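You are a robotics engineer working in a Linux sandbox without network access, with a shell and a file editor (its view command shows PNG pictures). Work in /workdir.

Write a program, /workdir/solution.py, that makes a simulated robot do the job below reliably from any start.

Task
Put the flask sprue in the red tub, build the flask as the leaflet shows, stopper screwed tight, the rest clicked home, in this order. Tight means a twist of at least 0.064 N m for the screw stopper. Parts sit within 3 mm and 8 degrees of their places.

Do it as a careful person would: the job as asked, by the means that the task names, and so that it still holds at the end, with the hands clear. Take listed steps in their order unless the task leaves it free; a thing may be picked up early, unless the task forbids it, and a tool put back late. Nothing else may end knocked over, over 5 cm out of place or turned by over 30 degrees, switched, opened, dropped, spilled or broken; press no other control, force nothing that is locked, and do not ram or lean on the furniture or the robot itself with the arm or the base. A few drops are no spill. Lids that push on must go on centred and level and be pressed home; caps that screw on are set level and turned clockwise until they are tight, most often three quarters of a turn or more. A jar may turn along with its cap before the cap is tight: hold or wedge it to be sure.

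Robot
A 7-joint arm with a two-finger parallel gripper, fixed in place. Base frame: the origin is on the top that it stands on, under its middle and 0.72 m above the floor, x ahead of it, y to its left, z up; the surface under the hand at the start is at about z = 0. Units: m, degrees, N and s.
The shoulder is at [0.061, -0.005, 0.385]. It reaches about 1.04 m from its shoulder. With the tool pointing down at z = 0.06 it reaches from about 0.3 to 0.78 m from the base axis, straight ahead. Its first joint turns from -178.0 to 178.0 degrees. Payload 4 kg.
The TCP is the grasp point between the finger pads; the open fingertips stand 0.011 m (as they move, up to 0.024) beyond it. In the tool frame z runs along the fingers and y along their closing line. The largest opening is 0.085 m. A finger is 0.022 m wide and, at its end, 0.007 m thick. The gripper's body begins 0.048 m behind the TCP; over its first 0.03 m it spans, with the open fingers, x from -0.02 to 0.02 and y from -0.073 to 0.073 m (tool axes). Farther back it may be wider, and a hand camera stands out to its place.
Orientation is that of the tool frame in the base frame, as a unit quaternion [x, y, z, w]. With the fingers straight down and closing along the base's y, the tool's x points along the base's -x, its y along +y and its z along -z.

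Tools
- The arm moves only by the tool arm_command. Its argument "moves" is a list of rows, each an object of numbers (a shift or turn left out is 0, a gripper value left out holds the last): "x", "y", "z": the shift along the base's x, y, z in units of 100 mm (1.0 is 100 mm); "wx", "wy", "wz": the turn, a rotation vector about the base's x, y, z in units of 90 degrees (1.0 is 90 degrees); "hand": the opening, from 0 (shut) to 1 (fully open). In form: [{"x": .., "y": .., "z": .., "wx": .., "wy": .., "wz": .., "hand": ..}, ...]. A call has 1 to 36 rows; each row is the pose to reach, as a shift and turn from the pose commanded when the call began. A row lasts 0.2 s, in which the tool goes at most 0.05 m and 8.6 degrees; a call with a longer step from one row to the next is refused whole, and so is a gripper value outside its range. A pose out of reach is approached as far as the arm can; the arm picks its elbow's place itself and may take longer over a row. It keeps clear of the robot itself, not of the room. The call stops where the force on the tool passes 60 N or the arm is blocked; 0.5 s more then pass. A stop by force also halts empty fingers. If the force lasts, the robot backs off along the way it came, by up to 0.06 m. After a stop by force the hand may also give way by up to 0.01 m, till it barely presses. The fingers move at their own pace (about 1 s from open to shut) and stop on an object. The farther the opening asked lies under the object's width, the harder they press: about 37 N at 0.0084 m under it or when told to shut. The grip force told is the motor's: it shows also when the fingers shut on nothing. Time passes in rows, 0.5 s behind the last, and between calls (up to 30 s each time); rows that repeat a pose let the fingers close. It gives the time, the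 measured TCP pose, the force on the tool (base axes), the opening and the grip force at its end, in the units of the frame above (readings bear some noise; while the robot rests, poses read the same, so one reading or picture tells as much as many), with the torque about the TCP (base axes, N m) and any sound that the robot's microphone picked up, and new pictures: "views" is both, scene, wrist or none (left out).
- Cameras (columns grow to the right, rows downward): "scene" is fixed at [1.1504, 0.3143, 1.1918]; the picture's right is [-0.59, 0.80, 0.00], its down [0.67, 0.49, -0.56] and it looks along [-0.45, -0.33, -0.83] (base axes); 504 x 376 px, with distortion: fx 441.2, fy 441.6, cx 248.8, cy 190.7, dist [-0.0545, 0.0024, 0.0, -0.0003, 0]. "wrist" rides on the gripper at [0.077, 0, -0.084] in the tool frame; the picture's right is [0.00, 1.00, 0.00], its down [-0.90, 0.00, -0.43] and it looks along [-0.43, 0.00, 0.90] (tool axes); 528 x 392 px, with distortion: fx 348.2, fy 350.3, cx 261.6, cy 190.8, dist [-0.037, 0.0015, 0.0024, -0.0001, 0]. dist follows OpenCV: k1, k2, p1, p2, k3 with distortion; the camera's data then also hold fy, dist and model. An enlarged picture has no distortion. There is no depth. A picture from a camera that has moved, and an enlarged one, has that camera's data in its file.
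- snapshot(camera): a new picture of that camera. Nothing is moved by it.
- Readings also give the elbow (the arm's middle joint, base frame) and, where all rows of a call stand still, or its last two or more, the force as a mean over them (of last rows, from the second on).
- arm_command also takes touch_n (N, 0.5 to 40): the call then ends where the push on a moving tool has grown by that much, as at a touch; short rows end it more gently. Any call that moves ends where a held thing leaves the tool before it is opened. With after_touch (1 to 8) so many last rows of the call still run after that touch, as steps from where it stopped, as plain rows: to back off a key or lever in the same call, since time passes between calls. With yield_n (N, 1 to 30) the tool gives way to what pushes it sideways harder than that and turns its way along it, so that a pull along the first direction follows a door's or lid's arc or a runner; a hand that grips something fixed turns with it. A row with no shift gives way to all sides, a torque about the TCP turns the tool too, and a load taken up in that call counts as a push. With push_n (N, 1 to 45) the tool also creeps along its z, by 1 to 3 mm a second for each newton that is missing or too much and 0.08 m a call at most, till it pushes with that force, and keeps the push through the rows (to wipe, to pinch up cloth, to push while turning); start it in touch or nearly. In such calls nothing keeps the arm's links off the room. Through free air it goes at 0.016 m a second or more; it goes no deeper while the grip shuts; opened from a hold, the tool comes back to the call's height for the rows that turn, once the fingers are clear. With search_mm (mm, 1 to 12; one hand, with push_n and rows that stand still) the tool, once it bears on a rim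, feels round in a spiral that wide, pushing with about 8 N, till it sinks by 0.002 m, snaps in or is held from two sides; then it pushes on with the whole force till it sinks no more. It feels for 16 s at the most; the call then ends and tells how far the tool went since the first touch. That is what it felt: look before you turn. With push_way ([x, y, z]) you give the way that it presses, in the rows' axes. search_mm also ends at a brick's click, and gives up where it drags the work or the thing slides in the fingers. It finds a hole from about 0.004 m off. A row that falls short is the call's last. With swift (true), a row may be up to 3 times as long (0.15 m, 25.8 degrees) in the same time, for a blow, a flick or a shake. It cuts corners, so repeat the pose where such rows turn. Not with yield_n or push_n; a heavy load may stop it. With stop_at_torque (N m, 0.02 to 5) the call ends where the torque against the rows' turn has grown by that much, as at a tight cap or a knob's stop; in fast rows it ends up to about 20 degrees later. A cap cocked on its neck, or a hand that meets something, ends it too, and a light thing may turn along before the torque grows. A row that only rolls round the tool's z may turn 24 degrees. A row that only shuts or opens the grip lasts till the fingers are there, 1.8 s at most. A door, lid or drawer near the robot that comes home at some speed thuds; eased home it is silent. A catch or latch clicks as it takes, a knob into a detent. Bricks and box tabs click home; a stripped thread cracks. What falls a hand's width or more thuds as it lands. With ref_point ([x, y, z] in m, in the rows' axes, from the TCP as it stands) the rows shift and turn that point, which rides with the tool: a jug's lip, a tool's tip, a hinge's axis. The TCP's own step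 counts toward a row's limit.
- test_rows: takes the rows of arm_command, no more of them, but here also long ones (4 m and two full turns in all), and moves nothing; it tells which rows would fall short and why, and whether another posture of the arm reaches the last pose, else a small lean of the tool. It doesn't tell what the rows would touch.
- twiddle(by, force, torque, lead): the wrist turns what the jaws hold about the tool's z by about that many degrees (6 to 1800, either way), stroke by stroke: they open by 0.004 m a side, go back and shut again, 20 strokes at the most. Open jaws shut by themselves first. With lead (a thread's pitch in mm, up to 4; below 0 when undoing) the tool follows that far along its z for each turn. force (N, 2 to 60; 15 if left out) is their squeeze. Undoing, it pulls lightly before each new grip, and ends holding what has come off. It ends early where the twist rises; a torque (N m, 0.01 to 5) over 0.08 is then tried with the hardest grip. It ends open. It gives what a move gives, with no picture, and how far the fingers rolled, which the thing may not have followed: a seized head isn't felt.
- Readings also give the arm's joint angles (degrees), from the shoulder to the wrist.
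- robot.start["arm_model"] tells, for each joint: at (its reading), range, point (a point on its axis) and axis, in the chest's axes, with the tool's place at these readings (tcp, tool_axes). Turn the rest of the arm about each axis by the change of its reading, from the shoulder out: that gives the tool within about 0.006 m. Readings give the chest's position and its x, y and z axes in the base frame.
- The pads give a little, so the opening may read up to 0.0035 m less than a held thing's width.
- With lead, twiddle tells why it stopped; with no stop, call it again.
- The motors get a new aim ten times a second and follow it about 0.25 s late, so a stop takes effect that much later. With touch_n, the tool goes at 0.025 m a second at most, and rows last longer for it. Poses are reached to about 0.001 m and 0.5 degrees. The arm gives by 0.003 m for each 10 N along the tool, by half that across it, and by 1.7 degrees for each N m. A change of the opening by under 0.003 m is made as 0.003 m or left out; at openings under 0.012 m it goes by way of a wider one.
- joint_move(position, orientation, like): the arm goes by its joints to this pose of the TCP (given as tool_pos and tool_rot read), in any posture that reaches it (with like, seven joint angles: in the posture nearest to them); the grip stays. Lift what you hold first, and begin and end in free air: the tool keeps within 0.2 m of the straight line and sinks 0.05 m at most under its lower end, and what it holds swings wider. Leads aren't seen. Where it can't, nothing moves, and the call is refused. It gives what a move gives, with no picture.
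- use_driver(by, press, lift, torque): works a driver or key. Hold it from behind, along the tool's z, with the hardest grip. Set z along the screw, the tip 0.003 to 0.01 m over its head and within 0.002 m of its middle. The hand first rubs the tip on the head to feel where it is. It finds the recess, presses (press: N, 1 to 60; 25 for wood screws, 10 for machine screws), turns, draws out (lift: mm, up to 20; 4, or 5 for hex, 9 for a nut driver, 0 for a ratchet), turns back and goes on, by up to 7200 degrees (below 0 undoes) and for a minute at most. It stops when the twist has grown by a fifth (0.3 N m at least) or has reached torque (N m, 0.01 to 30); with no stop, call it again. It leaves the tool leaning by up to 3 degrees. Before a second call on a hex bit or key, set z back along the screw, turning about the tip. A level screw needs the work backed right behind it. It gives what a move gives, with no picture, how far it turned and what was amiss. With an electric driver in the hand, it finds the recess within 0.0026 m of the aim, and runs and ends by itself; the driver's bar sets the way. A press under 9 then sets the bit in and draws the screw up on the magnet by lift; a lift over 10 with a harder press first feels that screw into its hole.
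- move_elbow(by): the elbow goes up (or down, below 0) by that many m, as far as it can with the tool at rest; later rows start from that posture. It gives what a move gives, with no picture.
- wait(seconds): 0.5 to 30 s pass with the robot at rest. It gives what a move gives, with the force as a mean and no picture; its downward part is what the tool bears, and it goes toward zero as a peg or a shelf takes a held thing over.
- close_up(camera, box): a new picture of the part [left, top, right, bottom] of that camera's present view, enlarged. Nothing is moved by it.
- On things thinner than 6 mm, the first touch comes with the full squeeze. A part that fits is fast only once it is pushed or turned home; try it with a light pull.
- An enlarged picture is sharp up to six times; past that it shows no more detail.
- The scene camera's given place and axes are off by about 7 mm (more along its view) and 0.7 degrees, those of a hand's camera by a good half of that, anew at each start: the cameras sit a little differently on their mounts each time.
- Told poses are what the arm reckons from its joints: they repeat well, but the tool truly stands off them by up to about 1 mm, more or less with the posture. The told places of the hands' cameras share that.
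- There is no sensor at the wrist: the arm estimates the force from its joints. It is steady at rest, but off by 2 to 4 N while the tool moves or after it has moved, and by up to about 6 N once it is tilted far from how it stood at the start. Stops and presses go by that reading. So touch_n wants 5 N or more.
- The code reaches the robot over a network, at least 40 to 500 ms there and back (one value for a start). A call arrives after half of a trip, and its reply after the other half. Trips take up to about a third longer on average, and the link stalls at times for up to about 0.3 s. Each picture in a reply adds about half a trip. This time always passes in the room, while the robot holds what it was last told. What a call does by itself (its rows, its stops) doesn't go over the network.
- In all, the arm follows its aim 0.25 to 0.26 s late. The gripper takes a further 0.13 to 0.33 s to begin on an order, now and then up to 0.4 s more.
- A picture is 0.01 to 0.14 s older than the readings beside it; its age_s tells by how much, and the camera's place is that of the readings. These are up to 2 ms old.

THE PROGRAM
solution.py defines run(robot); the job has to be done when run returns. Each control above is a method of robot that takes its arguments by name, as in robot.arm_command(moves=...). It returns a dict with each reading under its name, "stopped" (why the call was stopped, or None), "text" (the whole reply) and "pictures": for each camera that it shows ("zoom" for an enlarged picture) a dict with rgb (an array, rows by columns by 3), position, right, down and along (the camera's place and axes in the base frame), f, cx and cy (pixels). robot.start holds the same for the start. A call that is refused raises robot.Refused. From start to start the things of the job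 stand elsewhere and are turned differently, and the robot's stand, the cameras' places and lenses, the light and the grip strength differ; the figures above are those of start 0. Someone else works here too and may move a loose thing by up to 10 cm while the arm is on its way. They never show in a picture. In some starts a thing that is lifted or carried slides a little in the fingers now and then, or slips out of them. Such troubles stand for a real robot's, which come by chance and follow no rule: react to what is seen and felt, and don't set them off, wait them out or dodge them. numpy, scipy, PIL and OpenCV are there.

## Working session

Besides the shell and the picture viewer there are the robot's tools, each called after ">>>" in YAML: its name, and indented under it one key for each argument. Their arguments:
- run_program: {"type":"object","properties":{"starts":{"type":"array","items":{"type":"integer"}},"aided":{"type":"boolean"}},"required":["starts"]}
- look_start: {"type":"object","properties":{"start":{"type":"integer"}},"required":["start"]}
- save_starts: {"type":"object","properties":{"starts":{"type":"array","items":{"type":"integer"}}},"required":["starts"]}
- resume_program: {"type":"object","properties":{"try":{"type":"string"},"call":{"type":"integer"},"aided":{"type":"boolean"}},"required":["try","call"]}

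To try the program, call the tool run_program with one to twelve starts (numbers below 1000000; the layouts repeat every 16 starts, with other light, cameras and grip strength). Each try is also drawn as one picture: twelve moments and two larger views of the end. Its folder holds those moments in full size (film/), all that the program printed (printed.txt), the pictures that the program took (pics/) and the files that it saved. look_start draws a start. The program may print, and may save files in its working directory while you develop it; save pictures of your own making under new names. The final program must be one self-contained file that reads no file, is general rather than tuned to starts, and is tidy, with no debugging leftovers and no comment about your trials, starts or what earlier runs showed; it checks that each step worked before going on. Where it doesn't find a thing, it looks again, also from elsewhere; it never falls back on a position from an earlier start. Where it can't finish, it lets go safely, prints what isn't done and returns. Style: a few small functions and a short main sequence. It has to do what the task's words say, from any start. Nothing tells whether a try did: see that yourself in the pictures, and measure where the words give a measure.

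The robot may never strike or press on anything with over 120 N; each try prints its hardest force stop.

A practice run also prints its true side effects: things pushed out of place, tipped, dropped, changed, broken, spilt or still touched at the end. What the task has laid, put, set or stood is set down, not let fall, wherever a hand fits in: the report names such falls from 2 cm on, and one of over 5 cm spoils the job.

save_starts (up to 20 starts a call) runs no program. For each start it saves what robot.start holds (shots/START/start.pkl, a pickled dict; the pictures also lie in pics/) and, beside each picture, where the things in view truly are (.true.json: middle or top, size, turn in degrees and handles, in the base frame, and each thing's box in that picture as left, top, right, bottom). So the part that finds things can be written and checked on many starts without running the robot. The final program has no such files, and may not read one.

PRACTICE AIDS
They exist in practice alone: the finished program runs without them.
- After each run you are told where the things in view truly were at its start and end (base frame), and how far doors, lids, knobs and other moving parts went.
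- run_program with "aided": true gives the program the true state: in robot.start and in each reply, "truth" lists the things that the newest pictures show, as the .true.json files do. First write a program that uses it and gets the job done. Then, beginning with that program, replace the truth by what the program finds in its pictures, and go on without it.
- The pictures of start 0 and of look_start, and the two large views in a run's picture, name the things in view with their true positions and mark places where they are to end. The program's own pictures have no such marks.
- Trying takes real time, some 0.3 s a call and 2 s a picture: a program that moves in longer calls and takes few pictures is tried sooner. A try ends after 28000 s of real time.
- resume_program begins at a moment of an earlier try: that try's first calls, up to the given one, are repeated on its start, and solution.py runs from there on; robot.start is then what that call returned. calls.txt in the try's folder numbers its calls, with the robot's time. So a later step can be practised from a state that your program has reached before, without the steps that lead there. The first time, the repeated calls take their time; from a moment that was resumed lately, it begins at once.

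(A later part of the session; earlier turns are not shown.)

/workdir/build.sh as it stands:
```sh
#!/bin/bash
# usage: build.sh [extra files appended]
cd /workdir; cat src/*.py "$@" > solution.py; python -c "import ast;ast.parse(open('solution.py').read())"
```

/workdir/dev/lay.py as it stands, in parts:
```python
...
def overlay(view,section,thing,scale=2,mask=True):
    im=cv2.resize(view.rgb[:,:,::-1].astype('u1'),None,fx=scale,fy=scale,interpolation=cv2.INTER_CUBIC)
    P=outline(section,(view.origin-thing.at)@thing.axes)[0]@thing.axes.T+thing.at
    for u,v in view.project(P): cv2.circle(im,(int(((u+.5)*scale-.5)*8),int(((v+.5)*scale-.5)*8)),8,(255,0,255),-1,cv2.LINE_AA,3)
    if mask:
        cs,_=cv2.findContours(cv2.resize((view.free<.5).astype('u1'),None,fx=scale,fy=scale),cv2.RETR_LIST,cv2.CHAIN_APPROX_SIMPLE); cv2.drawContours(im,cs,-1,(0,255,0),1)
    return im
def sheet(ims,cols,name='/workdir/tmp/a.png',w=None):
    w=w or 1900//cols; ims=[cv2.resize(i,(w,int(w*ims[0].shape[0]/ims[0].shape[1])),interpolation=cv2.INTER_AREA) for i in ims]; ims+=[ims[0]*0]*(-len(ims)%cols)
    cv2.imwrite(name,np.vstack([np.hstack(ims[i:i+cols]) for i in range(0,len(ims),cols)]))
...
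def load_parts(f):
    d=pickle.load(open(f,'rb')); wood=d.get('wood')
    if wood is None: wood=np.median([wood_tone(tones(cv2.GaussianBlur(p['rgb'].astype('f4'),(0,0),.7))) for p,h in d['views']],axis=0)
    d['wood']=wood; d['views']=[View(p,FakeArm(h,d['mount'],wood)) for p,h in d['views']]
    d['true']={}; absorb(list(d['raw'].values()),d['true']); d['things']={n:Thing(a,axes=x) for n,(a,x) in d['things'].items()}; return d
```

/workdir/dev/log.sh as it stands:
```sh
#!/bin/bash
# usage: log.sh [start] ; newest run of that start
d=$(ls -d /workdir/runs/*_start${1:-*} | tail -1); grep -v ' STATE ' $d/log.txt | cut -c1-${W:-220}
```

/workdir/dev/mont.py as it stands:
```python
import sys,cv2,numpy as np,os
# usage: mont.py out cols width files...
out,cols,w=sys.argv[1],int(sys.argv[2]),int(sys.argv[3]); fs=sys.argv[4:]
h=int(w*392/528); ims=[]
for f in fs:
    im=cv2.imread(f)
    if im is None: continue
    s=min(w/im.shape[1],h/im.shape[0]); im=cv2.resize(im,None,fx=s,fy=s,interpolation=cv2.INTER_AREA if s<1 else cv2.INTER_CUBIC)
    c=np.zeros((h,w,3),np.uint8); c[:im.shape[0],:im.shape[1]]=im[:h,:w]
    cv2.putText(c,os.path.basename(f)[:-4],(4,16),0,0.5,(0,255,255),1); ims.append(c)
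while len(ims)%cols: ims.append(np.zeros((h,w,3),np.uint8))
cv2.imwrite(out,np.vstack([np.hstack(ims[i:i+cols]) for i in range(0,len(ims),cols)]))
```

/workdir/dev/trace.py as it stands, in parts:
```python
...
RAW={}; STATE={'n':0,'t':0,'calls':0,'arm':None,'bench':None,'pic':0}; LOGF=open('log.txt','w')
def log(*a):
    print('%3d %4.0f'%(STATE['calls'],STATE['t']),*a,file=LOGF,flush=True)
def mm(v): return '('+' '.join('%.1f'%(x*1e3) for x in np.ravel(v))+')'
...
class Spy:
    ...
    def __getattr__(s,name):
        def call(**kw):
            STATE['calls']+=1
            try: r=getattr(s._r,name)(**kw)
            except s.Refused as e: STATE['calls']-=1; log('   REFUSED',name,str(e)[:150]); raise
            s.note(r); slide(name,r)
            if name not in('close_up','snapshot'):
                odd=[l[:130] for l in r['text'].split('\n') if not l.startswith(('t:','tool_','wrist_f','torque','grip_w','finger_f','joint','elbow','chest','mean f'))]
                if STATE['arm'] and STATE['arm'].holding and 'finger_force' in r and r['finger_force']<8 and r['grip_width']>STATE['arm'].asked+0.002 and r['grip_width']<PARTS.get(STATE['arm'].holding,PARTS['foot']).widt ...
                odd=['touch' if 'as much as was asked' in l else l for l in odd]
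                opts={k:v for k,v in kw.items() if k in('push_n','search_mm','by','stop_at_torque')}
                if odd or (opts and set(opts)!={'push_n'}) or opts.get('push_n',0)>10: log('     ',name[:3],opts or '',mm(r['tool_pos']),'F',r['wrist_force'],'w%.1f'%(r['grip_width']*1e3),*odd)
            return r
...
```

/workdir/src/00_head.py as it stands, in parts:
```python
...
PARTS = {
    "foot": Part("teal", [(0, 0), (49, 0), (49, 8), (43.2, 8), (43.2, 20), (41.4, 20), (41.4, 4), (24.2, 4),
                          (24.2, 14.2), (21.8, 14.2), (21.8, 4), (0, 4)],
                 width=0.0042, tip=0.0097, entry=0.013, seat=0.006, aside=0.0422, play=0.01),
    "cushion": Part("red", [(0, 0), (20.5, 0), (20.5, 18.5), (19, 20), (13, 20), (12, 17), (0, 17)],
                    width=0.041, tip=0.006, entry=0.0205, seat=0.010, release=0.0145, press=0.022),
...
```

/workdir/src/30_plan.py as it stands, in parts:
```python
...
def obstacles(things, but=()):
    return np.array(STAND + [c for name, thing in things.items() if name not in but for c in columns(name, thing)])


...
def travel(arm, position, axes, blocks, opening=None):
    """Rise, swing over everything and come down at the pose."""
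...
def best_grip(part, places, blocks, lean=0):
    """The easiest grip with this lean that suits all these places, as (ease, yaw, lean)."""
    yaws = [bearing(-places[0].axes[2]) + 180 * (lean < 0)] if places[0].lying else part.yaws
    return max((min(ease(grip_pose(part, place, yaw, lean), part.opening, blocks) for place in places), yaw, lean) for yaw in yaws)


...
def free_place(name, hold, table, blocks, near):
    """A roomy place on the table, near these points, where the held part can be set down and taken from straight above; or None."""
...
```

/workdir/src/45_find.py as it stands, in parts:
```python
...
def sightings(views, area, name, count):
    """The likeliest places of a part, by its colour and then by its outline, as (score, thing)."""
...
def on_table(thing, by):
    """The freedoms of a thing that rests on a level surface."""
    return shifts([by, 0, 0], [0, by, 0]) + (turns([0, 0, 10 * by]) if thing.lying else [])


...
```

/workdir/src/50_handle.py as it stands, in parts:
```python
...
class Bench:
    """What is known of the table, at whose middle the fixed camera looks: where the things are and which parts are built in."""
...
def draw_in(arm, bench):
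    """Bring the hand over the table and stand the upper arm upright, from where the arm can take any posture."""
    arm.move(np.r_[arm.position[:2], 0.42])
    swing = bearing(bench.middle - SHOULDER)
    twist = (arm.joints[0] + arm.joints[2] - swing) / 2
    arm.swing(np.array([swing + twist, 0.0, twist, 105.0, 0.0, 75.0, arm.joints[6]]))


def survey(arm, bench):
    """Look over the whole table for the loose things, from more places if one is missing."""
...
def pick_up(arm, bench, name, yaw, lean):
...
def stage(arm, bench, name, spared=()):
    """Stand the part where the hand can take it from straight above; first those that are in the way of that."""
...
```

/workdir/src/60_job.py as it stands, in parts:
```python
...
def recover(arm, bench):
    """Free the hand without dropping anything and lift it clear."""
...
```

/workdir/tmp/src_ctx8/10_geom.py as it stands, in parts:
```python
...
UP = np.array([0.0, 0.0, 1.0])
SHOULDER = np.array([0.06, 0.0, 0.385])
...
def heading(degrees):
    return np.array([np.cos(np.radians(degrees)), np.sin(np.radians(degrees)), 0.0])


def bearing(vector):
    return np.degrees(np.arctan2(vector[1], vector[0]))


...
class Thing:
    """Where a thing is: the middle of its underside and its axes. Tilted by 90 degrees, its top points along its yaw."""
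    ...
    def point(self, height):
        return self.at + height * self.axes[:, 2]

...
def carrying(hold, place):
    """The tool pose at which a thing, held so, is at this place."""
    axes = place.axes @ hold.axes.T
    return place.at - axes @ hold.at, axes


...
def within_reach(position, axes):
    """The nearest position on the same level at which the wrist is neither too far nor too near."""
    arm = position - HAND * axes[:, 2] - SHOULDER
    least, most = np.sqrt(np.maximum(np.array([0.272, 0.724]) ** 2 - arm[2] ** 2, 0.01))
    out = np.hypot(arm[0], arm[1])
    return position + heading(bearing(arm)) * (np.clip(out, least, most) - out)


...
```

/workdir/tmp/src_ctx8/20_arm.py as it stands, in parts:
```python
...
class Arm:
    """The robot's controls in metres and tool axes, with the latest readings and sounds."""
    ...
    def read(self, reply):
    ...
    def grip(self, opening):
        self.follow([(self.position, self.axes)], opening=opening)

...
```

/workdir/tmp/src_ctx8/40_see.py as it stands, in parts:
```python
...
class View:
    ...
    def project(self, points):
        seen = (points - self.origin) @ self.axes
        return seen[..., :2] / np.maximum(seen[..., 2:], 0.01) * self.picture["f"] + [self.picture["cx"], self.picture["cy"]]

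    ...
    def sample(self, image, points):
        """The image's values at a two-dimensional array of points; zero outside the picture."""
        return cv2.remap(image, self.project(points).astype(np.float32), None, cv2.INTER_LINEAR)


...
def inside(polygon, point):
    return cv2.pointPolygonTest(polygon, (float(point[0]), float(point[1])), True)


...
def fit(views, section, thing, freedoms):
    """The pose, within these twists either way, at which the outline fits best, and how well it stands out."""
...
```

>>> run_program:
  starts: [1011,1037,41]
  aided: true

```text
start 1011: the program ran to its end; ended at 29 s after 10 calls; force stops 0; side effects: none; picture: runs/054_start1011/film.png
truly, at the start (base frame, m): flask sprue middle [0.315, 0.23, 0.216], turned 165.0 degrees; flask foot middle [0.889, 0.233, 0.01], turned -28.0 degrees; liner cushion middle [0.612, 0.166, 0.01], turned -38.0 degrees; steel liner middle [0.665, 0.277, 0.085], turned 26.0 degrees; rubber collar middle [0.761, 0.139, 0.005], turned 116.0 degrees; tea strainer middle [0.752, 0.385, 0.019], turned -53.0 degrees; inner cup middle [0.425, 0.472, 0.015], turned 139.0 degrees; small flask shell middle [0.298, 0.234, 0.098], turned 165.0 degrees; neck gasket middle [0.2, 0.507, 0.004], turned 56.0 degrees; screw stopper middle [0.091, 0.483, 0.013], turned 146.0 degrees; pouring button middle [0.41, 0.163, 0.008], turned -16.0 degrees; flask cup middle [0.269, 0.387, 0.026], turned 94.0 degrees; leaflet middle [0.453, 0.011, 0.133], turned -178.0 degrees
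truly, at the end (base frame, m): flask sprue middle [0.315, 0.23, 0.216], turned 165.0 degrees; red tub top [0.122, 0.333, 0.004], turned -172.0 degrees; flask foot middle [0.889, 0.233, 0.01], turned -28.0 degrees; liner cushion middle [0.612, 0.166, 0.01], turned -38.0 degrees; steel liner middle [0.665, 0.277, 0.085], turned 26.0 degrees; rubber collar middle [0.761, 0.139, 0.005], turned 116.0 degrees; tea strainer middle [0.752, 0.385, 0.019], turned -53.0 degrees; stopper spring middle [0.208, 0.386, 0.01], turned 33.0 degrees; inner cup middle [0.425, 0.472, 0.015], turned 139.0 degrees; small flask shell middle [0.298, 0.234, 0.098], turned 165.0 degrees; neck gasket middle [0.2, 0.507, 0.004], turned 56.0 degrees; screw stopper middle [0.091, 0.483, 0.013], turned 146.0 degrees; pouring button middle [0.41, 0.163, 0.008], turned -16.0 degrees; flask cup middle [0.269, 0.387, 0.026], turned 94.0 degrees

start 1037: the program ran to its end; ended at 21 s after 8 calls; force stops 0; side effects: none; picture: runs/054_start1037/film.png
truly, at the start (base frame, m): flask sprue middle [0.402, -0.177, 0.216], turned 165.0 degrees; flask foot middle [0.594, 0.056, 0.01], turned 74.0 degrees; liner cushion middle [0.466, -0.024, 0.01], turned 95.0 degrees; steel liner middle [0.905, -0.34, 0.085], turned 174.0 degrees; rubber collar middle [0.771, -0.139, 0.005], turned -66.0 degrees; tea strainer middle [0.943, -0.014, 0.019], turned 125.0 degrees; stopper spring middle [0.172, -0.03, 0.01], turned 23.0 degrees; inner cup middle [0.303, 0.047, 0.015], turned -159.0 degrees; small flask shell middle [0.385, -0.173, 0.098], turned 165.0 degrees; neck gasket middle [0.524, -0.219, 0.004], turned 52.0 degrees; screw stopper middle [0.691, -0.058, 0.013],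 turned -33.0 degrees; pouring button middle [0.545, -0.057, 0.008], turned -121.0 degrees; flask cup middle [0.362, -0.041, 0.026], turned -175.0 degrees
truly, at the end (base frame, m): flask sprue middle [0.402, -0.177, 0.216], turned 165.0 degrees; red tub top [0.231, -0.195, 0.004], turned 180.0 degrees; flask foot middle [0.594, 0.056, 0.01], turned 74.0 degrees; liner cushion middle [0.466, -0.024, 0.01], turned 95.0 degrees; steel liner middle [0.905, -0.34, 0.085], turned 174.0 degrees; rubber collar middle [0.771, -0.139, 0.005], turned -66.0 degrees; tea strainer middle [0.943, -0.014, 0.019], turned 125.0 degrees; stopper spring middle [0.172, -0.03, 0.01], turned 23.0 degrees; inner cup middle [0.303, 0.047, 0.015], turned -159.0 degrees; small flask shell middle [0.385, -0.173, 0.098], turned 165.0 degrees; neck gasket middle [0.524, -0.219, 0.004], turned 52.0 degrees; screw stopper middle [0.691, -0.058, 0.013], turned -33.0 degrees; pouring button middle [0.545, -0.057, 0.008], turned -121.0 degrees; flask cup middle [0.362, -0.041, 0.026], turned -175.0 degrees; leaflet middle [0.588, -0.375, 0.133], turned -178.0 degrees; red tub middle [0.231, -0.195, 0.023], turned 180.0 degrees

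start 41: the program ran to its end; ended at 10 s after 5 calls; force stops 0; side effects: none; picture: runs/054_start41/film.png
truly, at the start (base frame, m): flask sprue middle [0.267, -0.417, 0.048], turned 77.0 degrees; red tub top [0.014, -0.283, 0.004], turned -149.0 degrees; flask foot middle [0.559, -0.534, 0.01], turned 159.0 degrees; liner cushion middle [0.631, -0.686, 0.01], turned -135.0 degrees; steel liner middle [0.371, -0.676, 0.085], turned -137.0 degrees; rubber collar middle [0.454, -0.738, 0.005], turned -61.0 degrees; tea strainer middle [0.411, -0.439, 0.019], turned 94.0 degrees; stopper spring middle [0.353, -0.401, 0.01], turned 93.0 degrees; inner cup middle [0.418, -0.576, 0.015], turned 86.0 degrees; small flask shell middle [0.155, -0.374, 0.04], turned 77.0 degrees; neck gasket middle [0.263, -0.396, 0.004], turned -37.0 degrees; screw stopper middle [0.242, -0.613, 0.013], turned 10.0 degrees; pouring button middle [0.349, -0.271, 0.008], turned 108.0 degrees; flask cup middle [0.236, -0.232, 0.026], turned -67.0 degrees; red tub middle [0.014, -0.283, 0.023], turned -149.0 degrees; leaflet middle [0.109, -0.694, 0.133], turned 136.0 degrees
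truly, at the end (base frame, m): flask sprue middle [0.267, -0.417, 0.048], turned 77.0 degrees; red tub top [0.014, -0.283, 0.004], turned -149.0 degrees; flask foot middle [0.559, -0.534, 0.01], turned 159.0 degrees; liner cushion middle [0.631, -0.686, 0.01], turned -135.0 degrees; steel liner middle [0.371, -0.676, 0.085], turned -137.0 degrees; rubber collar middle [0.454, -0.738, 0.005], turned -61.0 degrees; tea strainer middle [0.411, -0.439, 0.019], turned 94.0 degrees; stopper spring middle [0.353, -0.401, 0.01], turned 93.0 degrees; inner cup middle [0.418, -0.576, 0.015], turned 86.0 degrees; small flask shell middle [0.155, -0.374, 0.04], turned 77.0 degrees; neck gasket middle [0.263, -0.396, 0.004], turned -37.0 degrees; screw stopper middle [0.242, -0.613, 0.013], turned 10.0 degrees; pouring button middle [0.349, -0.271, 0.008], turned 108.0 degrees; flask cup middle [0.236, -0.232, 0.026], turned -67.0 degrees; leaflet middle [0.109, -0.694, 0.133], turned 136.0 degrees
```

```bash
cd /workdir && for k in 1011 1037 41; do dev/log.sh $k; done; grep -v STATE runs/053_start56/log.txt | grep -B3 -A3 REFUSED | cut -c1-160 | head -12; grep -v STATE runs/053_start53/log.txt | grep -B3 -A1 REFUSED | cut -c1-160
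```

```text
  0    0 j [-134.9, -46.8, -78.5, 85.3, -46.8, 101.7, -130.7]
  3    9 j [-73.2, -2.6, -115.8, 103.7, -2.6, 75.2, -124.0] None (259.5 228.5 414.5)
 10   29 j [47.5, 1.2, -0.5, 104.7, 0.3, 59.3, -0.2] None (320.9 289.9 419.8)
 10   29 END
  0    0 j [-41.9, 38.5, -91.6, 84.4, 38.7, 95.4, 134.1]
  2    4 j [-73.3, 1.8, -50.9, 103.9, 1.5, 74.9, 132.2] None (339.3 -117.8 414.6)
  8   21 j [-30.7, 1.4, -6.3, 104.5, -0.2, 59.3, 0.4] None (416.7 -159.5 420.1)
  8   21 END
  0    0 j [-95.2, 27.1, 7.2, 92.3, -3.8, 60.9, -76.5]
  2    4 j [-69.9, 0.3, -8.3, 104.6, 0.0, 75.2, -76.3] None (205.7 -266.3 415.2)
  5   10 j [-60.4, 27.5, -0.3, 71.2, -0.1, 61.5, 0.2] None (364.8 -528.3 419.8)
  5   10 END
446  881    locate stopper (494.9 -141.7 0.0)y0 -> (491.1 -142.5 0.0)y0 |   TRUE(492.0 -143.0 0.5) y103.0 t0
450  886       fit#49 stopper moved (0.1 0.0 0.0) sharp 0.34
450  886    locate stopper (491.1 -142.5 0.0)y0 -> (491.2 -142.5 0.0)y0 |   TRUE(492.0 -143.0 0.5) y103.0 t0
457  902    REFUSED joint_move it found no way there; nothing moved
458  904    REFUSED joint_move it found no way there; nothing moved
459  908    REFUSED joint_move it found no way there; nothing moved
464  923       arm  (460.1 -211.4 36.4) F [-0.6, 2.7, 2.4] w42.0 touch
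466  926    let_go -> None | (465.2 -220.0 0.3)y-75  TRUE(466.0 -221.0 0.5) y28.0 t0
472  937    look_for stopper -> None | (466.4 -219.5 0.0)y0  TRUE(466.0 -221.0 0.5) y28.0 t0
123  279       arm  (545.9 -129.6 213.3) F [1.5, 0.3, 5.2] w13.7 touch
127  286       arm  (545.4 -129.5 213.4) F [2.1, 0.6, 7.7] w8.4 heard: pop
128  289 put_in_tub
133  299    REFUSED joint_move it found no way there; nothing moved
137  312       arm  (716.8 -90.5 31.7) F [0.9, 0.3, 3.8] w8.4 touch
```

```bash
cd /workdir && sed -i "s/log('   REFUSED',name,str(e)\[:150\])/log('   REFUSED',name,str(e)[:40],np.round(STATE['arm'].joints).astype(int),np.round(kw.get('like',0)).astype(int),mm(kw.get('position',0)))/" dev/trace.py && cat > dev/poseval.py <<'E'
exec(open('/workdir/dev/lay.py').read())
from multiprocessing import Pool
cv2.setNumThreads(1)
def one(f):
    d=load_parts(f)
    if len(d['views'])<9: return []
    vs=d['views']; tr=d['true']; out=[]
    for n in d['names']:
        if n not in tr or n=='shell': continue
        S=sightings(vs,d['table'],n,3); e=lambda t:np.linalg.norm((t.at-tr[n].at)[:2])
        S=[(s,e(t)) for s,t in S if e(t)<0.04]
        s,err=max(S,default=(0,1))
        if err>0.005 or s<0.7: out.append('%s %s s%.2f e%.0f'%(f.split('/')[3][-9:]+f[-5],n,s,err*1e3))
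    return out
if __name__=='__main__':
    fs=[f for g in sys.argv[1:] for f in sorted(glob.glob(f'/workdir/runs/{g}'))]
    print(len(fs),*[x for r in Pool(2).map(one,fs) for x in r],sep='; ')
E
time python dev/poseval.py '04[69]_*/parts1.pkl' '053_*/parts1.pkl' '053_start1013/parts[2-9].pkl'
```

```text
33; 6_start471 strainer s0.67 e1; start10131 strainer s0.46 e26; start10171 strainer s0.64 e1; start10171 gasket s0.67 e3; start10371 foot s0.00 e1000; 9_start331 strainer s0.59 e2; 9_start451 foot s0.63 e1; start10131 strainer s0.45 e11; 3_start531 liner s0.69 e3; 3_start531 strainer s0.44 e11; 3_start561 spring s1.31 e6; start10132 strainer s0.46 e11; start10134 strainer s0.45 e24; start10137 strainer s0.48 e24; start10138 strainer s0.48 e24; start10139 strainer s0.46 e11
real	2m17.575s
user	4m20.692s
sys	0m6.157s
```

```bash
cd /workdir && cat > tmp/t9.py <<'E'
exec(open('/workdir/dev/lay.py').read())
ims=[]
for f,n in (('053_start1013/parts1.pkl','strainer'),('053_start53/parts1.pkl','strainer'),('049_start1037/parts1.pkl','foot')):
    d=load_parts('/workdir/runs/'+f); t=d['true'][n]; part=PARTS[n]
    vs=sorted([v for v in d['views'] if v.sample(v.free,t.point(part.height)[None,None])[0,0]>.5],key=lambda v:np.linalg.norm(v.origin-t.at))[:2]
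    print(f,len(vs),[(round(s,2),np.round(x.at*1e3)) for s,x in sightings(d['views'],d['table'],n,3)],np.round(t.at*1e3),inside(d['table'],t.at))
    for v in vs:
        ims.append(overlay(v,part.section,t)); print(np.round(v.origin,2),fit([v],part.section,t,on_table(t,.003))[1])
sheet(ims,3)
E
python tmp/t9.py
```

```text
053_start1013/parts1.pkl 2 [(np.float64(0.45), array([  66., -324.,    0.]))] [  55. -327.    1.] 0.03128098808422831
[ 0.38 -0.24  0.52] 0.08015533385822848
[ 0.4  -0.15  0.51] 0.08490930564252253
053_start53/parts1.pkl 2 [(np.float64(0.44), array([  66., -323.,    0.]))] [  55. -327.    1.] 0.029124016024712186
[ 0.36 -0.27  0.52] 0.0931228642626104
[ 0.38 -0.18  0.51] 0.08555156772350536
049_start1037/parts1.pkl 2 [(np.float64(0.45), array([296.,  54.,   0.])), (np.float64(0.47), array([ 409., -187.,    0.])), (np.float64(0.42), array([318.,  62.,   0.]))] [594.  56.   0.] 0.05254022152178976
[ 0.71 -0.07  0.53] 0.10796368041062865
[ 0.47 -0.18  0.53] 0.11306742544824078
```

View /workdir/tmp/a.png

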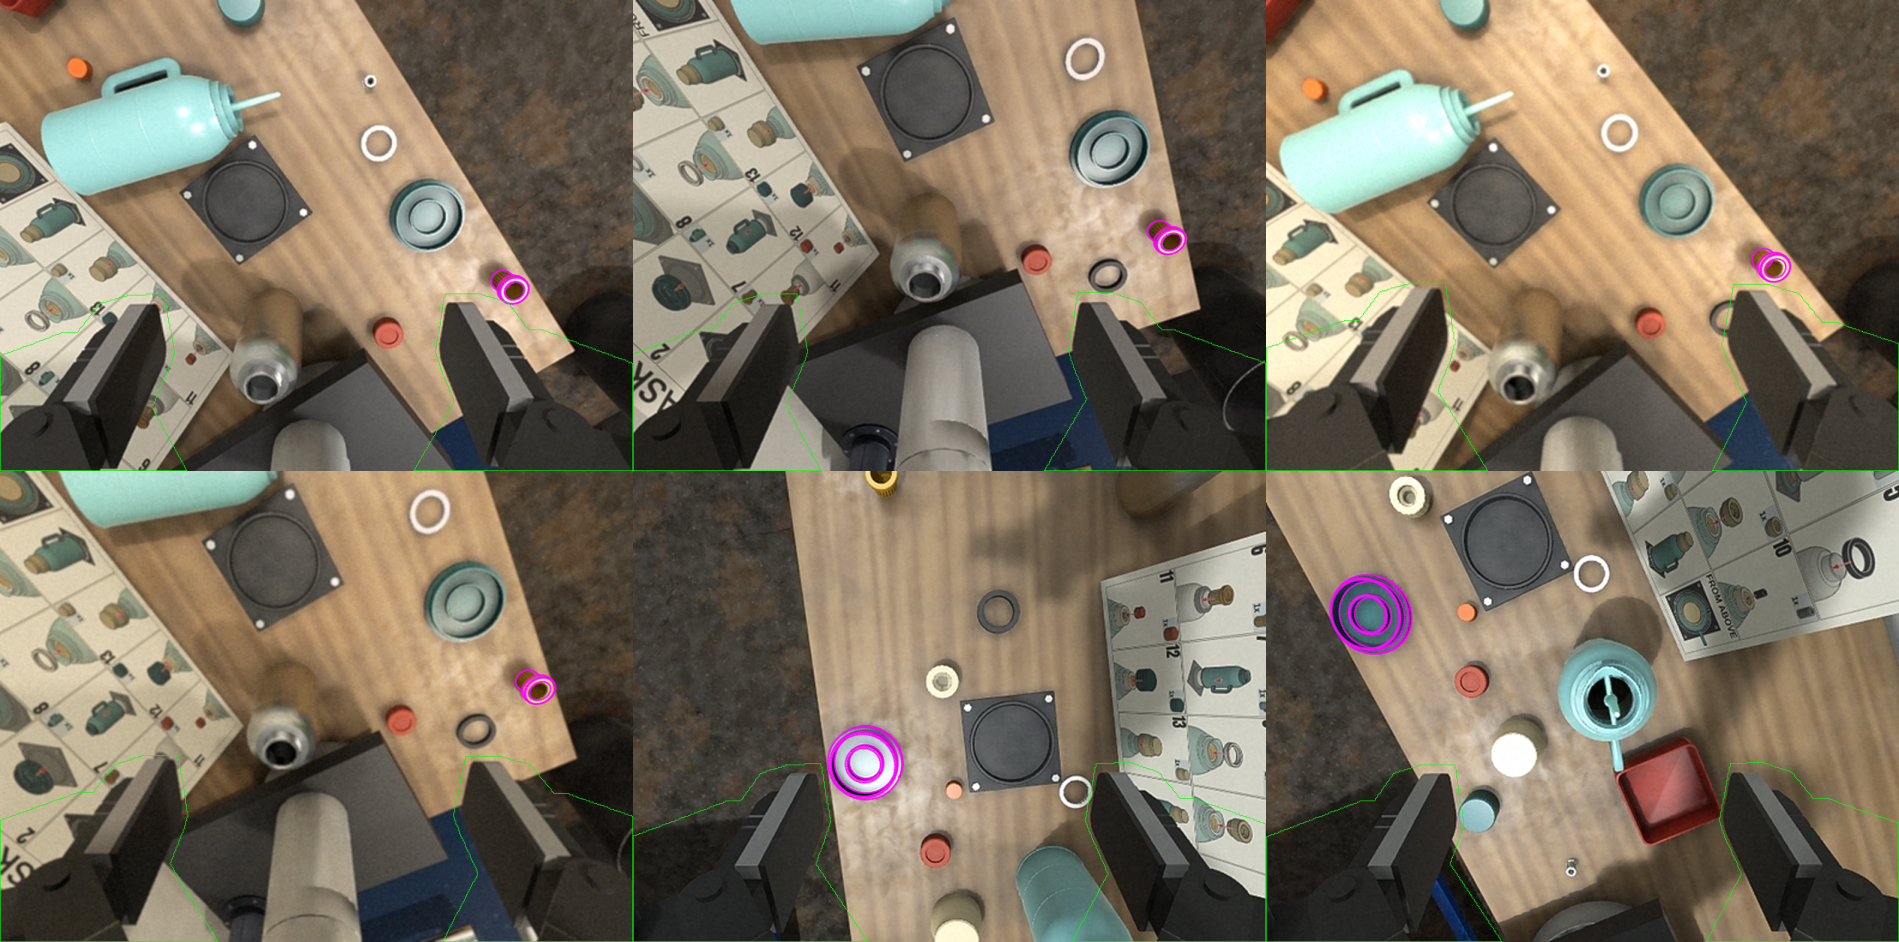

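```bash
cd /workdir && cat dev/aided.py; cat > tmp/drop.py <<'E'
def RESUME(robot):
    arm,bench=Arm(robot),Bench(robot)
    draw_in(arm,bench); survey(arm,bench); th=bench.things; rng=np.random.default_rng(int(abs(arm.mount[0])*1e6))
    for name in list(PARTS)[::-1]:
      if name=='shell': continue
      for h in (0.06,0.22,0.22):
        try:
            g=best_grip(PARTS[name],[th[name]],obstacles(th,but=[name]))
            if g[0]<0.003: stage(arm,bench,name); g=best_grip(PARTS[name],[th[name]],obstacles(th,but=[name]))
            old=th[name]; pick_up(arm,bench,name,*g[1:])
            place=free_place(name,arm.hold,bench.table,obstacles(th),[th['fixture'].at]); p,a=carrying(arm.hold,place)
            p=within_reach(p+h*UP,a); way=heading(bearing(p-SHOULDER)+90*rng.choice([-1,1])); v=0.0 if h<0.1 else 0.025
            travel(arm,p-way*4*v,a,obstacles(th))
            rows=[dict(zip('xyz',(way*v*10*(i+1)).tolist())) for i in range(8)]
            for r in rows[1:]: r['hand']=min(1,(PARTS[name].width+0.008)/0.085)
            r=arm.read(robot.arm_command(moves=rows)); arm.holding=None; arm.grip(0.085); robot.wait(seconds=2)
            robot.snapshot(camera='scene'); robot.snapshot(camera='wrist'); t=RAW[name]
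            log('DROP',name,h,'tilt',t['tilt'],'went',mm(np.array(t['centre'])-place.at))
            if t['tilt']>10 or t['centre'][2]>PARTS[name].height/2+0.003 or t['centre'][2]<0: th[name]=Thing(np.r_[t['centre'][:2],0]); break
            th[name]=Thing(np.r_[t['centre'][:2],0])
        except (Trouble,TypeError,AttributeError) as e: log('DROP',name,'skip',e); recover(arm,bench); break
    survey(arm,bench)
E
./build.sh dev/trace.py tmp/drop.py
```

```text
NAMES={'flask foot':'foot','liner cushion':'cushion','steel liner':'liner','rubber collar':'collar','tea strainer':'strainer','small flask shell':'shell','neck gasket':'gasket','screw stopper':'stopper','stopper spring':'spring','pouring button':'button','inner cup':'inner cup','flask cup':'cup','red tub':'tub','leaflet':'leaflet','flask sprue':'sprue'}
RAW={}
def absorb(truth,things):
    for t in truth:
        n=NAMES[t['name']]; RAW[n]=t; c=np.array(t.get('centre',t.get('top')),float)
        if n=='tub': things[n]=Thing(c*[1,1,0],t['yaw'])
        elif n=='leaflet': things[n]=Thing(c*[1,1,0]+0.097*heading(t['yaw']-90),t['yaw']-90)
        elif n=='shell':
            if t['tilt']>45:
                u=heading(t['yaw']-90); things[n]=Thing(c*[1,1,0]-0.0975*u-0.0155*heading(t['yaw'])+[0,0,0.048],t['yaw']-90,90,61)
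            else: things[n]=Thing(c-[0,0,0.0975]-0.0175*heading(t['yaw']),t['yaw'])
        elif n=='sprue': things[n]=Thing(c-[0,0,0.0315],t['yaw'])
        else: things[n]=Thing(c-[0,0,PARTS[n].height/2],t['yaw'])
def peek(arm,things,cam='wrist'):
    r=arm.robot.snapshot(camera=cam); absorb(r['truth'],things); return r
def show(tag,arm,*names):
    print(tag,np.round(arm.position,4).tolist(),'F',arm.force.tolist(),'w',arm.opening,arm.heard or '',(arm.stopped or '')[:90],*[(n,RAW[n]['centre'],RAW[n]['tilt']) for n in names if n in RAW]); arm.heard.clear()
```

>>> run_program:
  starts: [61,62,63,67]
  aided: true

```text
start 61: the program ran to its end; ended at 1097 s after 704 calls; force stops 0; side effects: fl strainer on the floor; picture: runs/055_start61/film.png
truly, at the start (base frame, m): flask sprue middle [0.402, -0.177, 0.216], turned 165.0 degrees; red tub top [0.231, -0.195, 0.004], turned 180.0 degrees; flask foot middle [0.594, 0.056, 0.01], turned 74.0 degrees; liner cushion middle [0.466, -0.024, 0.01], turned 95.0 degrees; steel liner middle [0.905, -0.34, 0.085], turned 174.0 degrees; rubber collar middle [0.771, -0.139, 0.005], turned -66.0 degrees; tea strainer middle [0.943, -0.014, 0.019], turned 125.0 degrees; stopper spring middle [0.172, -0.03, 0.01], turned 23.0 degrees; inner cup middle [0.303, 0.047, 0.015], turned -159.0 degrees; small flask shell middle [0.385, -0.173, 0.098], turned 165.0 degrees; neck gasket middle [0.524, -0.219, 0.004], turned 52.0 degrees; screw stopper middle [0.691, -0.058, 0.013], turned -33.0 degrees; pouring button middle [0.545, -0.057, 0.008], turned -121.0 degrees; flask cup middle [0.362, -0.041, 0.026], turned -175.0 degrees
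truly, at the end (base frame, m): flask sprue middle [0.402, -0.177, 0.216], turned 165.0 degrees; red tub top [0.231, -0.195, 0.004], turned 180.0 degrees; flask foot middle [0.614, 0.01, 0.01], turned -153.0 degrees; liner cushion middle [0.483, -0.039, 0.01], turned -92.0 degrees; steel liner middle [0.255, -0.341, 0.085], turned 87.0 degrees; rubber collar middle [0.755, 0.016, 0.005], turned 21.0 degrees; stopper spring middle [0.466, -0.18, 0.007], turned 13.0 degrees; inner cup middle [0.737, -0.04, 0.015], turned 47.0 degrees; small flask shell middle [0.385, -0.173, 0.098], turned 165.0 degrees; neck gasket middle [0.842, -0.022, 0.004], turned 62.0 degrees; screw stopper middle [0.686, -0.028, 0.013], turned 65.0 degrees; pouring button middle [0.523, -0.06, 0.008], turned 176.0 degrees; flask cup middle [0.381, -0.027, 0.026], turned 141.0 degrees; leaflet middle [0.588, -0.375, 0.133], turned -178.0 degrees

start 62: the program ran to its end; ended at 1040 s after 721 calls; force stops 0; side effects: none; picture: runs/055_start62/film.png
truly, at the start (base frame, m): flask sprue middle [0.391, 0.331, 0.048], turned -175.0 degrees; red tub top [0.225, 0.253, 0.004], turned 176.0 degrees; flask foot middle [0.735, 0.391, 0.01], turned -123.0 degrees; liner cushion middle [0.557, 0.354, 0.01], turned 143.0 degrees; steel liner middle [0.892, 0.376, 0.085], turned 126.0 degrees; rubber collar middle [0.683, 0.159, 0.005], turned 163.0 degrees; tea strainer middle [0.704, 0.269, 0.019], turned -112.0 degrees; stopper spring middle [0.711, 0.485, 0.01], turned -89.0 degrees; inner cup middle [0.321, 0.394, 0.015], turned -62.0 degrees; small flask shell middle [0.386, 0.211, 0.04], turned -175.0 degrees; neck gasket middle [0.422, 0.37, 0.004], turned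 159.0 degrees; screw stopper middle [0.608, 0.447, 0.013], turned 52.0 degrees; pouring button middle [0.368, 0.458, 0.008], turned 91.0 degrees; flask cup middle [0.193, 0.423, 0.026], turned 81.0 degrees; red tub middle [0.225, 0.253, 0.023], turned 176.0 degrees; leaflet middle [0.595, -0.005, 0.133], turned -179.0 degrees
truly, at the end (base frame, m): flask sprue middle [0.391, 0.331, 0.048], turned -175.0 degrees; red tub top [0.225, 0.253, 0.004], turned 176.0 degrees; flask foot middle [0.643, 0.409, 0.01], turned 174.0 degrees; liner cushion middle [0.627, 0.332, 0.014], turned -59.0 degrees; steel liner middle [0.038, 0.446, 0.039], turned -105.0 degrees; rubber collar middle [0.492, 0.492, 0.013], turned 63.0 degrees; tea strainer middle [0.493, 0.339, 0.019], turned 159.0 degrees; stopper spring middle [0.506, 0.302, 0.007], turned -15.0 degrees; inner cup middle [0.318, 0.405, 0.015], turned -47.0 degrees; small flask shell middle [0.386, 0.211, 0.04], turned -175.0 degrees; neck gasket middle [0.558, 0.226, 0.017], turned -16.0 degrees; screw stopper middle [0.365, 0.483, 0.013], turned -34.0 degrees; pouring button middle [0.457, 0.481, 0.008], turned -12.0 degrees; flask cup middle [0.225, 0.425, 0.026], turned 20.0 degrees; leaflet middle [0.595, -0.005, 0.133], turned -179.0 degrees

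start 63: the program ran to its end; ended at 57 s after 38 calls; force stops 0; side effects: none; picture: runs/055_start63/film.png
truly, at the start (base frame, m): flask sprue middle [0.307, -0.114, 0.048], turned -119.0 degrees; flask foot middle [0.769, -0.036, 0.01], turned -8.0 degrees; liner cushion middle [0.455, -0.011, 0.01], turned 106.0 degrees; steel liner middle [0.739, -0.179, 0.085], turned -113.0 degrees; rubber collar middle [0.896, -0.012, 0.005], turned 172.0 degrees; tea strainer middle [0.894, 0.06, 0.019], turned 157.0 degrees; stopper spring middle [0.611, 0.052, 0.01], turned -97.0 degrees; inner cup middle [0.438, 0.072, 0.015], turned 29.0 degrees; small flask shell middle [0.404, -0.185, 0.04], turned -119.0 degrees; neck gasket middle [0.575, -0.25, 0.004], turned -72.0 degrees; screw stopper middle [0.609, -0.013, 0.013], turned -62.0 degrees; pouring button middle [0.348, 0.019, 0.008], turned -138.0 degrees; flask cup middle [0.233, -0.037, 0.026], turned 177.0 degrees
truly, at the end (base frame, m): flask sprue middle [0.307, -0.114, 0.048], turned -119.0 degrees; flask foot middle [0.769, -0.036, 0.01], turned -8.0 degrees; liner cushion middle [0.455, -0.011, 0.01], turned 106.0 degrees; steel liner middle [0.739, -0.179, 0.085], turned -113.0 degrees; rubber collar middle [0.896, -0.012, 0.005], turned 172.0 degrees; tea strainer middle [0.894, 0.06, 0.019], turned 157.0 degrees; stopper spring middle [0.611, 0.052, 0.01], turned -97.0 degrees; inner cup middle [0.438, 0.072, 0.015], turned 29.0 degrees; small flask shell middle [0.404, -0.185, 0.04], turned -119.0 degrees; neck gasket middle [0.575, -0.25, 0.004], turned -72.0 degrees; screw stopper middle [0.609, -0.013, 0.013], turned -62.0 degrees; pouring button middle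 [0.348, 0.019, 0.008], turned -138.0 degrees; flask cup middle [0.233, -0.037, 0.026], turned 177.0 degrees
<run_path>.Trouble: the fixture's bolts were not seen

start 67: the program ran to its end; ended at 1043 s after 695 calls; force stops 0; side effects: fl cup on the floor; picture: runs/055_start67/film.png
truly, at the start (base frame, m): flask sprue middle [0.315, 0.23, 0.216], turned 165.0 degrees; red tub top [0.122, 0.333, 0.004], turned -172.0 degrees; flask foot middle [0.889, 0.233, 0.01], turned -28.0 degrees; liner cushion middle [0.612, 0.166, 0.01], turned -38.0 degrees; steel liner middle [0.665, 0.277, 0.085], turned 26.0 degrees; rubber collar middle [0.761, 0.139, 0.005], turned 116.0 degrees; tea strainer middle [0.752, 0.385, 0.019], turned -53.0 degrees; inner cup middle [0.424, 0.472, 0.015], turned 139.0 degrees; small flask shell middle [0.298, 0.235, 0.098], turned 165.0 degrees; neck gasket middle [0.2, 0.507, 0.004], turned 56.0 degrees; screw stopper middle [0.091, 0.483, 0.013], turned 146.0 degrees; pouring button middle [0.41, 0.163, 0.008], turned -16.0 degrees; flask cup middle [0.269, 0.387, 0.026], turned 94.0 degrees; leaflet middle [0.453, 0.011, 0.133], turned -178.0 degrees
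truly, at the end (base frame, m): flask sprue middle [0.315, 0.23, 0.216], turned 165.0 degrees; red tub top [0.122, 0.333, 0.004], turned -172.0 degrees; flask foot middle [0.62, 0.402, 0.01], turned -12.0 degrees; liner cushion middle [0.622, 0.229, 0.01], turned 168.0 degrees; steel liner middle [0.269, 0.415, 0.085], turned 43.0 degrees; rubber collar middle [0.832, 0.274, 0.005], turned -152.0 degrees; tea strainer middle [0.486, 0.353, 0.017], turned 64.0 degrees; stopper spring middle [0.417, 0.478, 0.007], turned 8.0 degrees; inner cup middle [0.392, 0.444, 0.015], turned 149.0 degrees; small flask shell middle [0.298, 0.235, 0.098], turned 165.0 degrees; neck gasket middle [0.716, 0.369, 0.004], turned -176.0 degrees; screw stopper middle [0.607, 0.314, 0.013], turned -49.0 degrees; pouring button middle [0.514, 0.356, 0.008], turned -57.0 degrees; flask cup middle [0.482, 0.525, -0.694], turned 131.0 degrees
```

```bash
cd /workdir; for n in cup "inner cup" button spring stopper gasket strainer collar liner cushion foot; do echo "$n: $(grep -h "DROP $n " runs/055_*/log.txt | sed -E "s/.*DROP $n //; s/tilt /t/; s/went \(([-0-9]*)\.[0-9] ([-0-9]*)\.[0-9] ([-0-9]*)\.[0-9]\)/(\1,\2,\3)/" | cut -c1-40 | tr '\n' ';')"; done
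```

```text
cup: 0.06 t0 (7,1,26);0.22 t0 (-1,-36,26);0.22 t0 (6,-2,26);0.06 t0 (2,-0,26);0.22 t0 (48,-16,26);0.22 t0 (31,-31,26);0.06 t0 (14,-26,26);0.22 t0 (-10,13,26);0.22 t0 (-28,115,-694);
inner cup: 0.06 t0 (-1,3,15);0.22 t0 (-1,25,15);0.22 t180 (25,-68,15);0.06 t0 (-1,-4,15);0.22 t0 (-13,-43,15);0.22 t0 (-12,10,15);0.06 t0 (1,-0,15);0.22 t0 (15,-11,15);0.22 t0 (-102,47,15);
button: 0.06 t180 (23,-27,8);0.06 t180 (-6,40,8);0.06 t0 (1,-0,8);0.22 t0 (-8,23,8);0.22 t0 (18,-24,8);
spring: 0.06 t0 (-0,-0,10);0.22 t90 (-14,-95,7);0.06 t90 (-6,-26,7);0.06 t0 (2,-0,10);0.22 t90 (-48,98,7);
stopper: 0.06 t180 (-22,-78,13);0.06 t0 (11,-3,13);0.22 t0 (102,-75,13);0.22 t0 (-25,28,13);0.06 t180 (22,-66,13);
gasket: 0.06 t0 (23,-21,4);0.22 t0 (130,-27,4);0.22 t0 (137,-72,4);0.06 t0 (10,-13,4);0.22 t7 (108,-169,17);0.06 t0 (15,-6,4);0.22 t0 (131,72,4);0.22 t180 (146,-26,4);
strainer: 0.06 t81 (-78,96,-703);0.06 t180 (43,-41,19);0.06 t0 (1,1,19);0.22 t81 (36,-27,17);
collar: 0.06 t0 (26,-6,5);0.22 t180 (50,-34,5);0.06 t0 (1,-21,5);0.22 t18 (57,82,13);0.06 t0 (10,-14,5);0.22 t0 (50,-22,5);0.22 t9 (247,-120,9);
liner: 0.06 t0 (-1,-0,85);skip there is no free way for the arm;0.06 t0 (1,-1,85);0.22 t90 (-172,51,39);0.06 t0 (-0,-0,85);0.22 t0 (-17,14,85);0.22 t0 (-31,20,85);
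cushion: 0.06 t0 (-2,17,10);0.22 t180 (3,16,10);0.06 t0 (-1,1,10);0.22 t0 (30,-30,10);0.22 t13 (42,-63,14);0.06 t0 (8,-11,10);0.22 t180 (-8,-1,10);
foot: 0.06 t0 (2,-5,10);0.22 t0 (16,-44,10);0.22 t0 (14,-10,10);0.06 t0 (1,-8,10);0.22 t0 (-3,-18,10);0.22 t0 (73,-1,10);skip the foot is not where it was;
```

```bash
cd /workdir; cat runs/055_start63/log.txt | cut -c1-200; ls runs/055_start63/pics/*.png | xargs -n1 basename | tr '\n' ' '; python dev/mont.py tmp/a.png 4 480 $(ls runs/055_start63/pics/*zoom.png)
```

```text
  2    3 survey
 38   57 !! TROUBLE in survey : the fixture's bolts were not seen w85.3 sq0
 38   57 
 38   57 END
000_scene.png 000_wrist.png 010_zoom.png 015_zoom.png 019_zoom.png 027_zoom.png 032_zoom.png 037_zoom.png 042_zoom.png 046_zoom.png 
```

View /workdir/tmp/a.png

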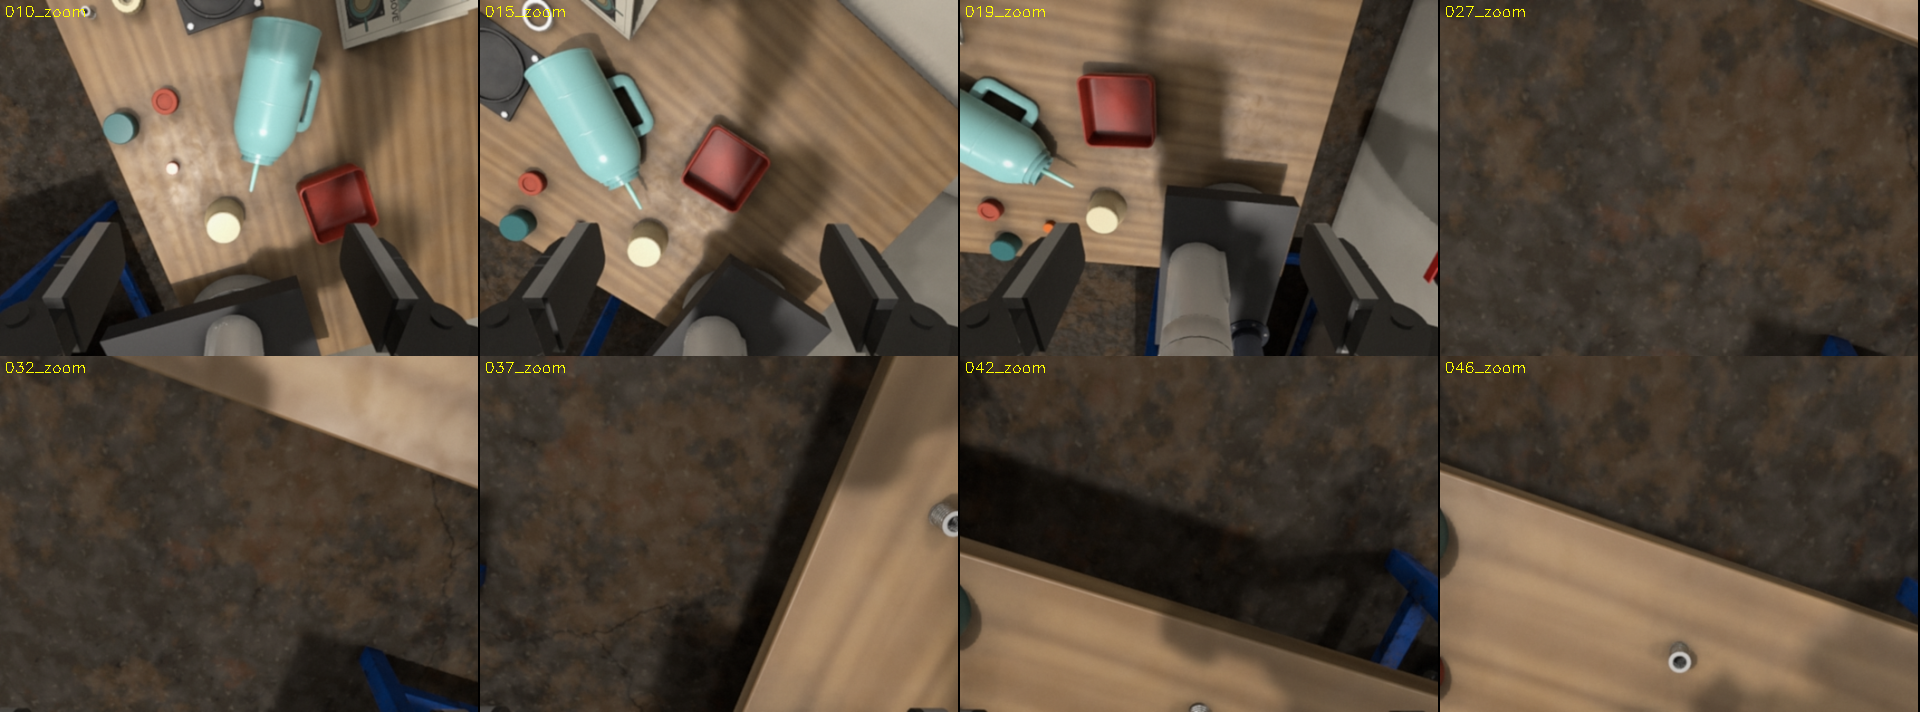

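```bash
cd /workdir && cat > tmp/t9.py <<'E'
exec(open('/workdir/dev/lay.py').read())
ims=[]
for k in (61,62,67):
    f=sorted(glob.glob(f'/workdir/runs/055_start{k}/parts*.pkl'),key=lambda f:int(re.findall(r'parts(\d+)',f)[0]))[-1]; d=load_parts(f)
    for n,t in d['raw'].items():
        if n in PARTS and n!='shell' and t['tilt']>5 and t['centre'][2]>0:
            c=np.array(t['centre']); vs=sorted([v for v in d['views'] if v.sample(v.free,c[None,None])[0,0]>.5],key=lambda v:np.linalg.norm(v.origin-c))
            v=vs[0]; u=v.project(c); h=90 if n=='liner' else 30
            im=cv2.resize(cv2.getRectSubPix(v.rgb[:,:,::-1].astype('u1'),(2*h,2*h),tuple(map(float,u))),(300,300),interpolation=cv2.INTER_CUBIC)
            cv2.putText(im,'%d %s t%d'%(k,n,t['tilt']),(4,18),0,.6,(0,255,255),2); ims.append(im)
    print(f,len(d['views']),tail if (tail:=open(f'/workdir/runs/055_start{k}/calls.txt').read().split('\n')[-2:]) else '')
sheet(ims,6,w=300)
E
python tmp/t9.py; for k in 61 62 67; do grep -E " survey|found" runs/055_start$k/log.txt | tail -4 | cut -c1-250; done
```

```text
/workdir/runs/055_start61/parts10.pkl 18 ['704 1096.7 s close_up', '']
/workdir/runs/055_start62/parts9.pkl 18 ['720 1039.7 s close_up', '']
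/workdir/runs/055_start67/parts7.pkl 18 ['695 1042.7 s close_up', '']
618  952 survey
669 1020    found 10 views; strainer MISSING shell(401.8 -177.4 0.0)y0 spring(831.7 -6.0 0.0)y0
687 1058    found 14 views; strainer MISSING shell(401.8 -177.4 0.0)y0 spring(1053.9 -409.3 0.0)y0
704 1096    found 18 views; strainer MISSING shell(401.6 -177.4 0.0)y0 spring(1053.9 -409.3 0.0)y0
637  908 survey
685  964    found 10 views; cushion(628.5 335.2 0.0)y0 liner(112.3 418.3 0.0)y0 shell(408.9 116.3 48.0)y95t90.0 gasket MISSING spring(503.5 296.8 0.0)y0
702 1000    found 14 views; cushion(627.3 335.4 0.0)y0 liner(137.8 402.9 0.0)y0 shell(408.9 116.3 48.0)y95t90.0 gasket MISSING spring(503.5 296.9 0.0)y0
720 1040    found 18 views; cushion(627.3 335.4 0.0)y0 liner(115.5 416.6 0.0)y0 shell(408.9 116.3 48.0)y95t90.0 gasket MISSING spring(503.5 296.8 0.0)y0
614  908 survey
661  967    found 10 views; shell(316.2 228.5 0.0)y0 spring(976.9 562.3 0.0)y0 cup MISSING
678 1004    found 14 views; shell(314.6 229.2 0.0)y0 spring(976.9 562.3 0.0)y0 cup MISSING
695 1042    found 18 views; shell(314.6 229.2 0.0)y0 spring(420.4 471.3 0.0)y0 cup MISSING
```

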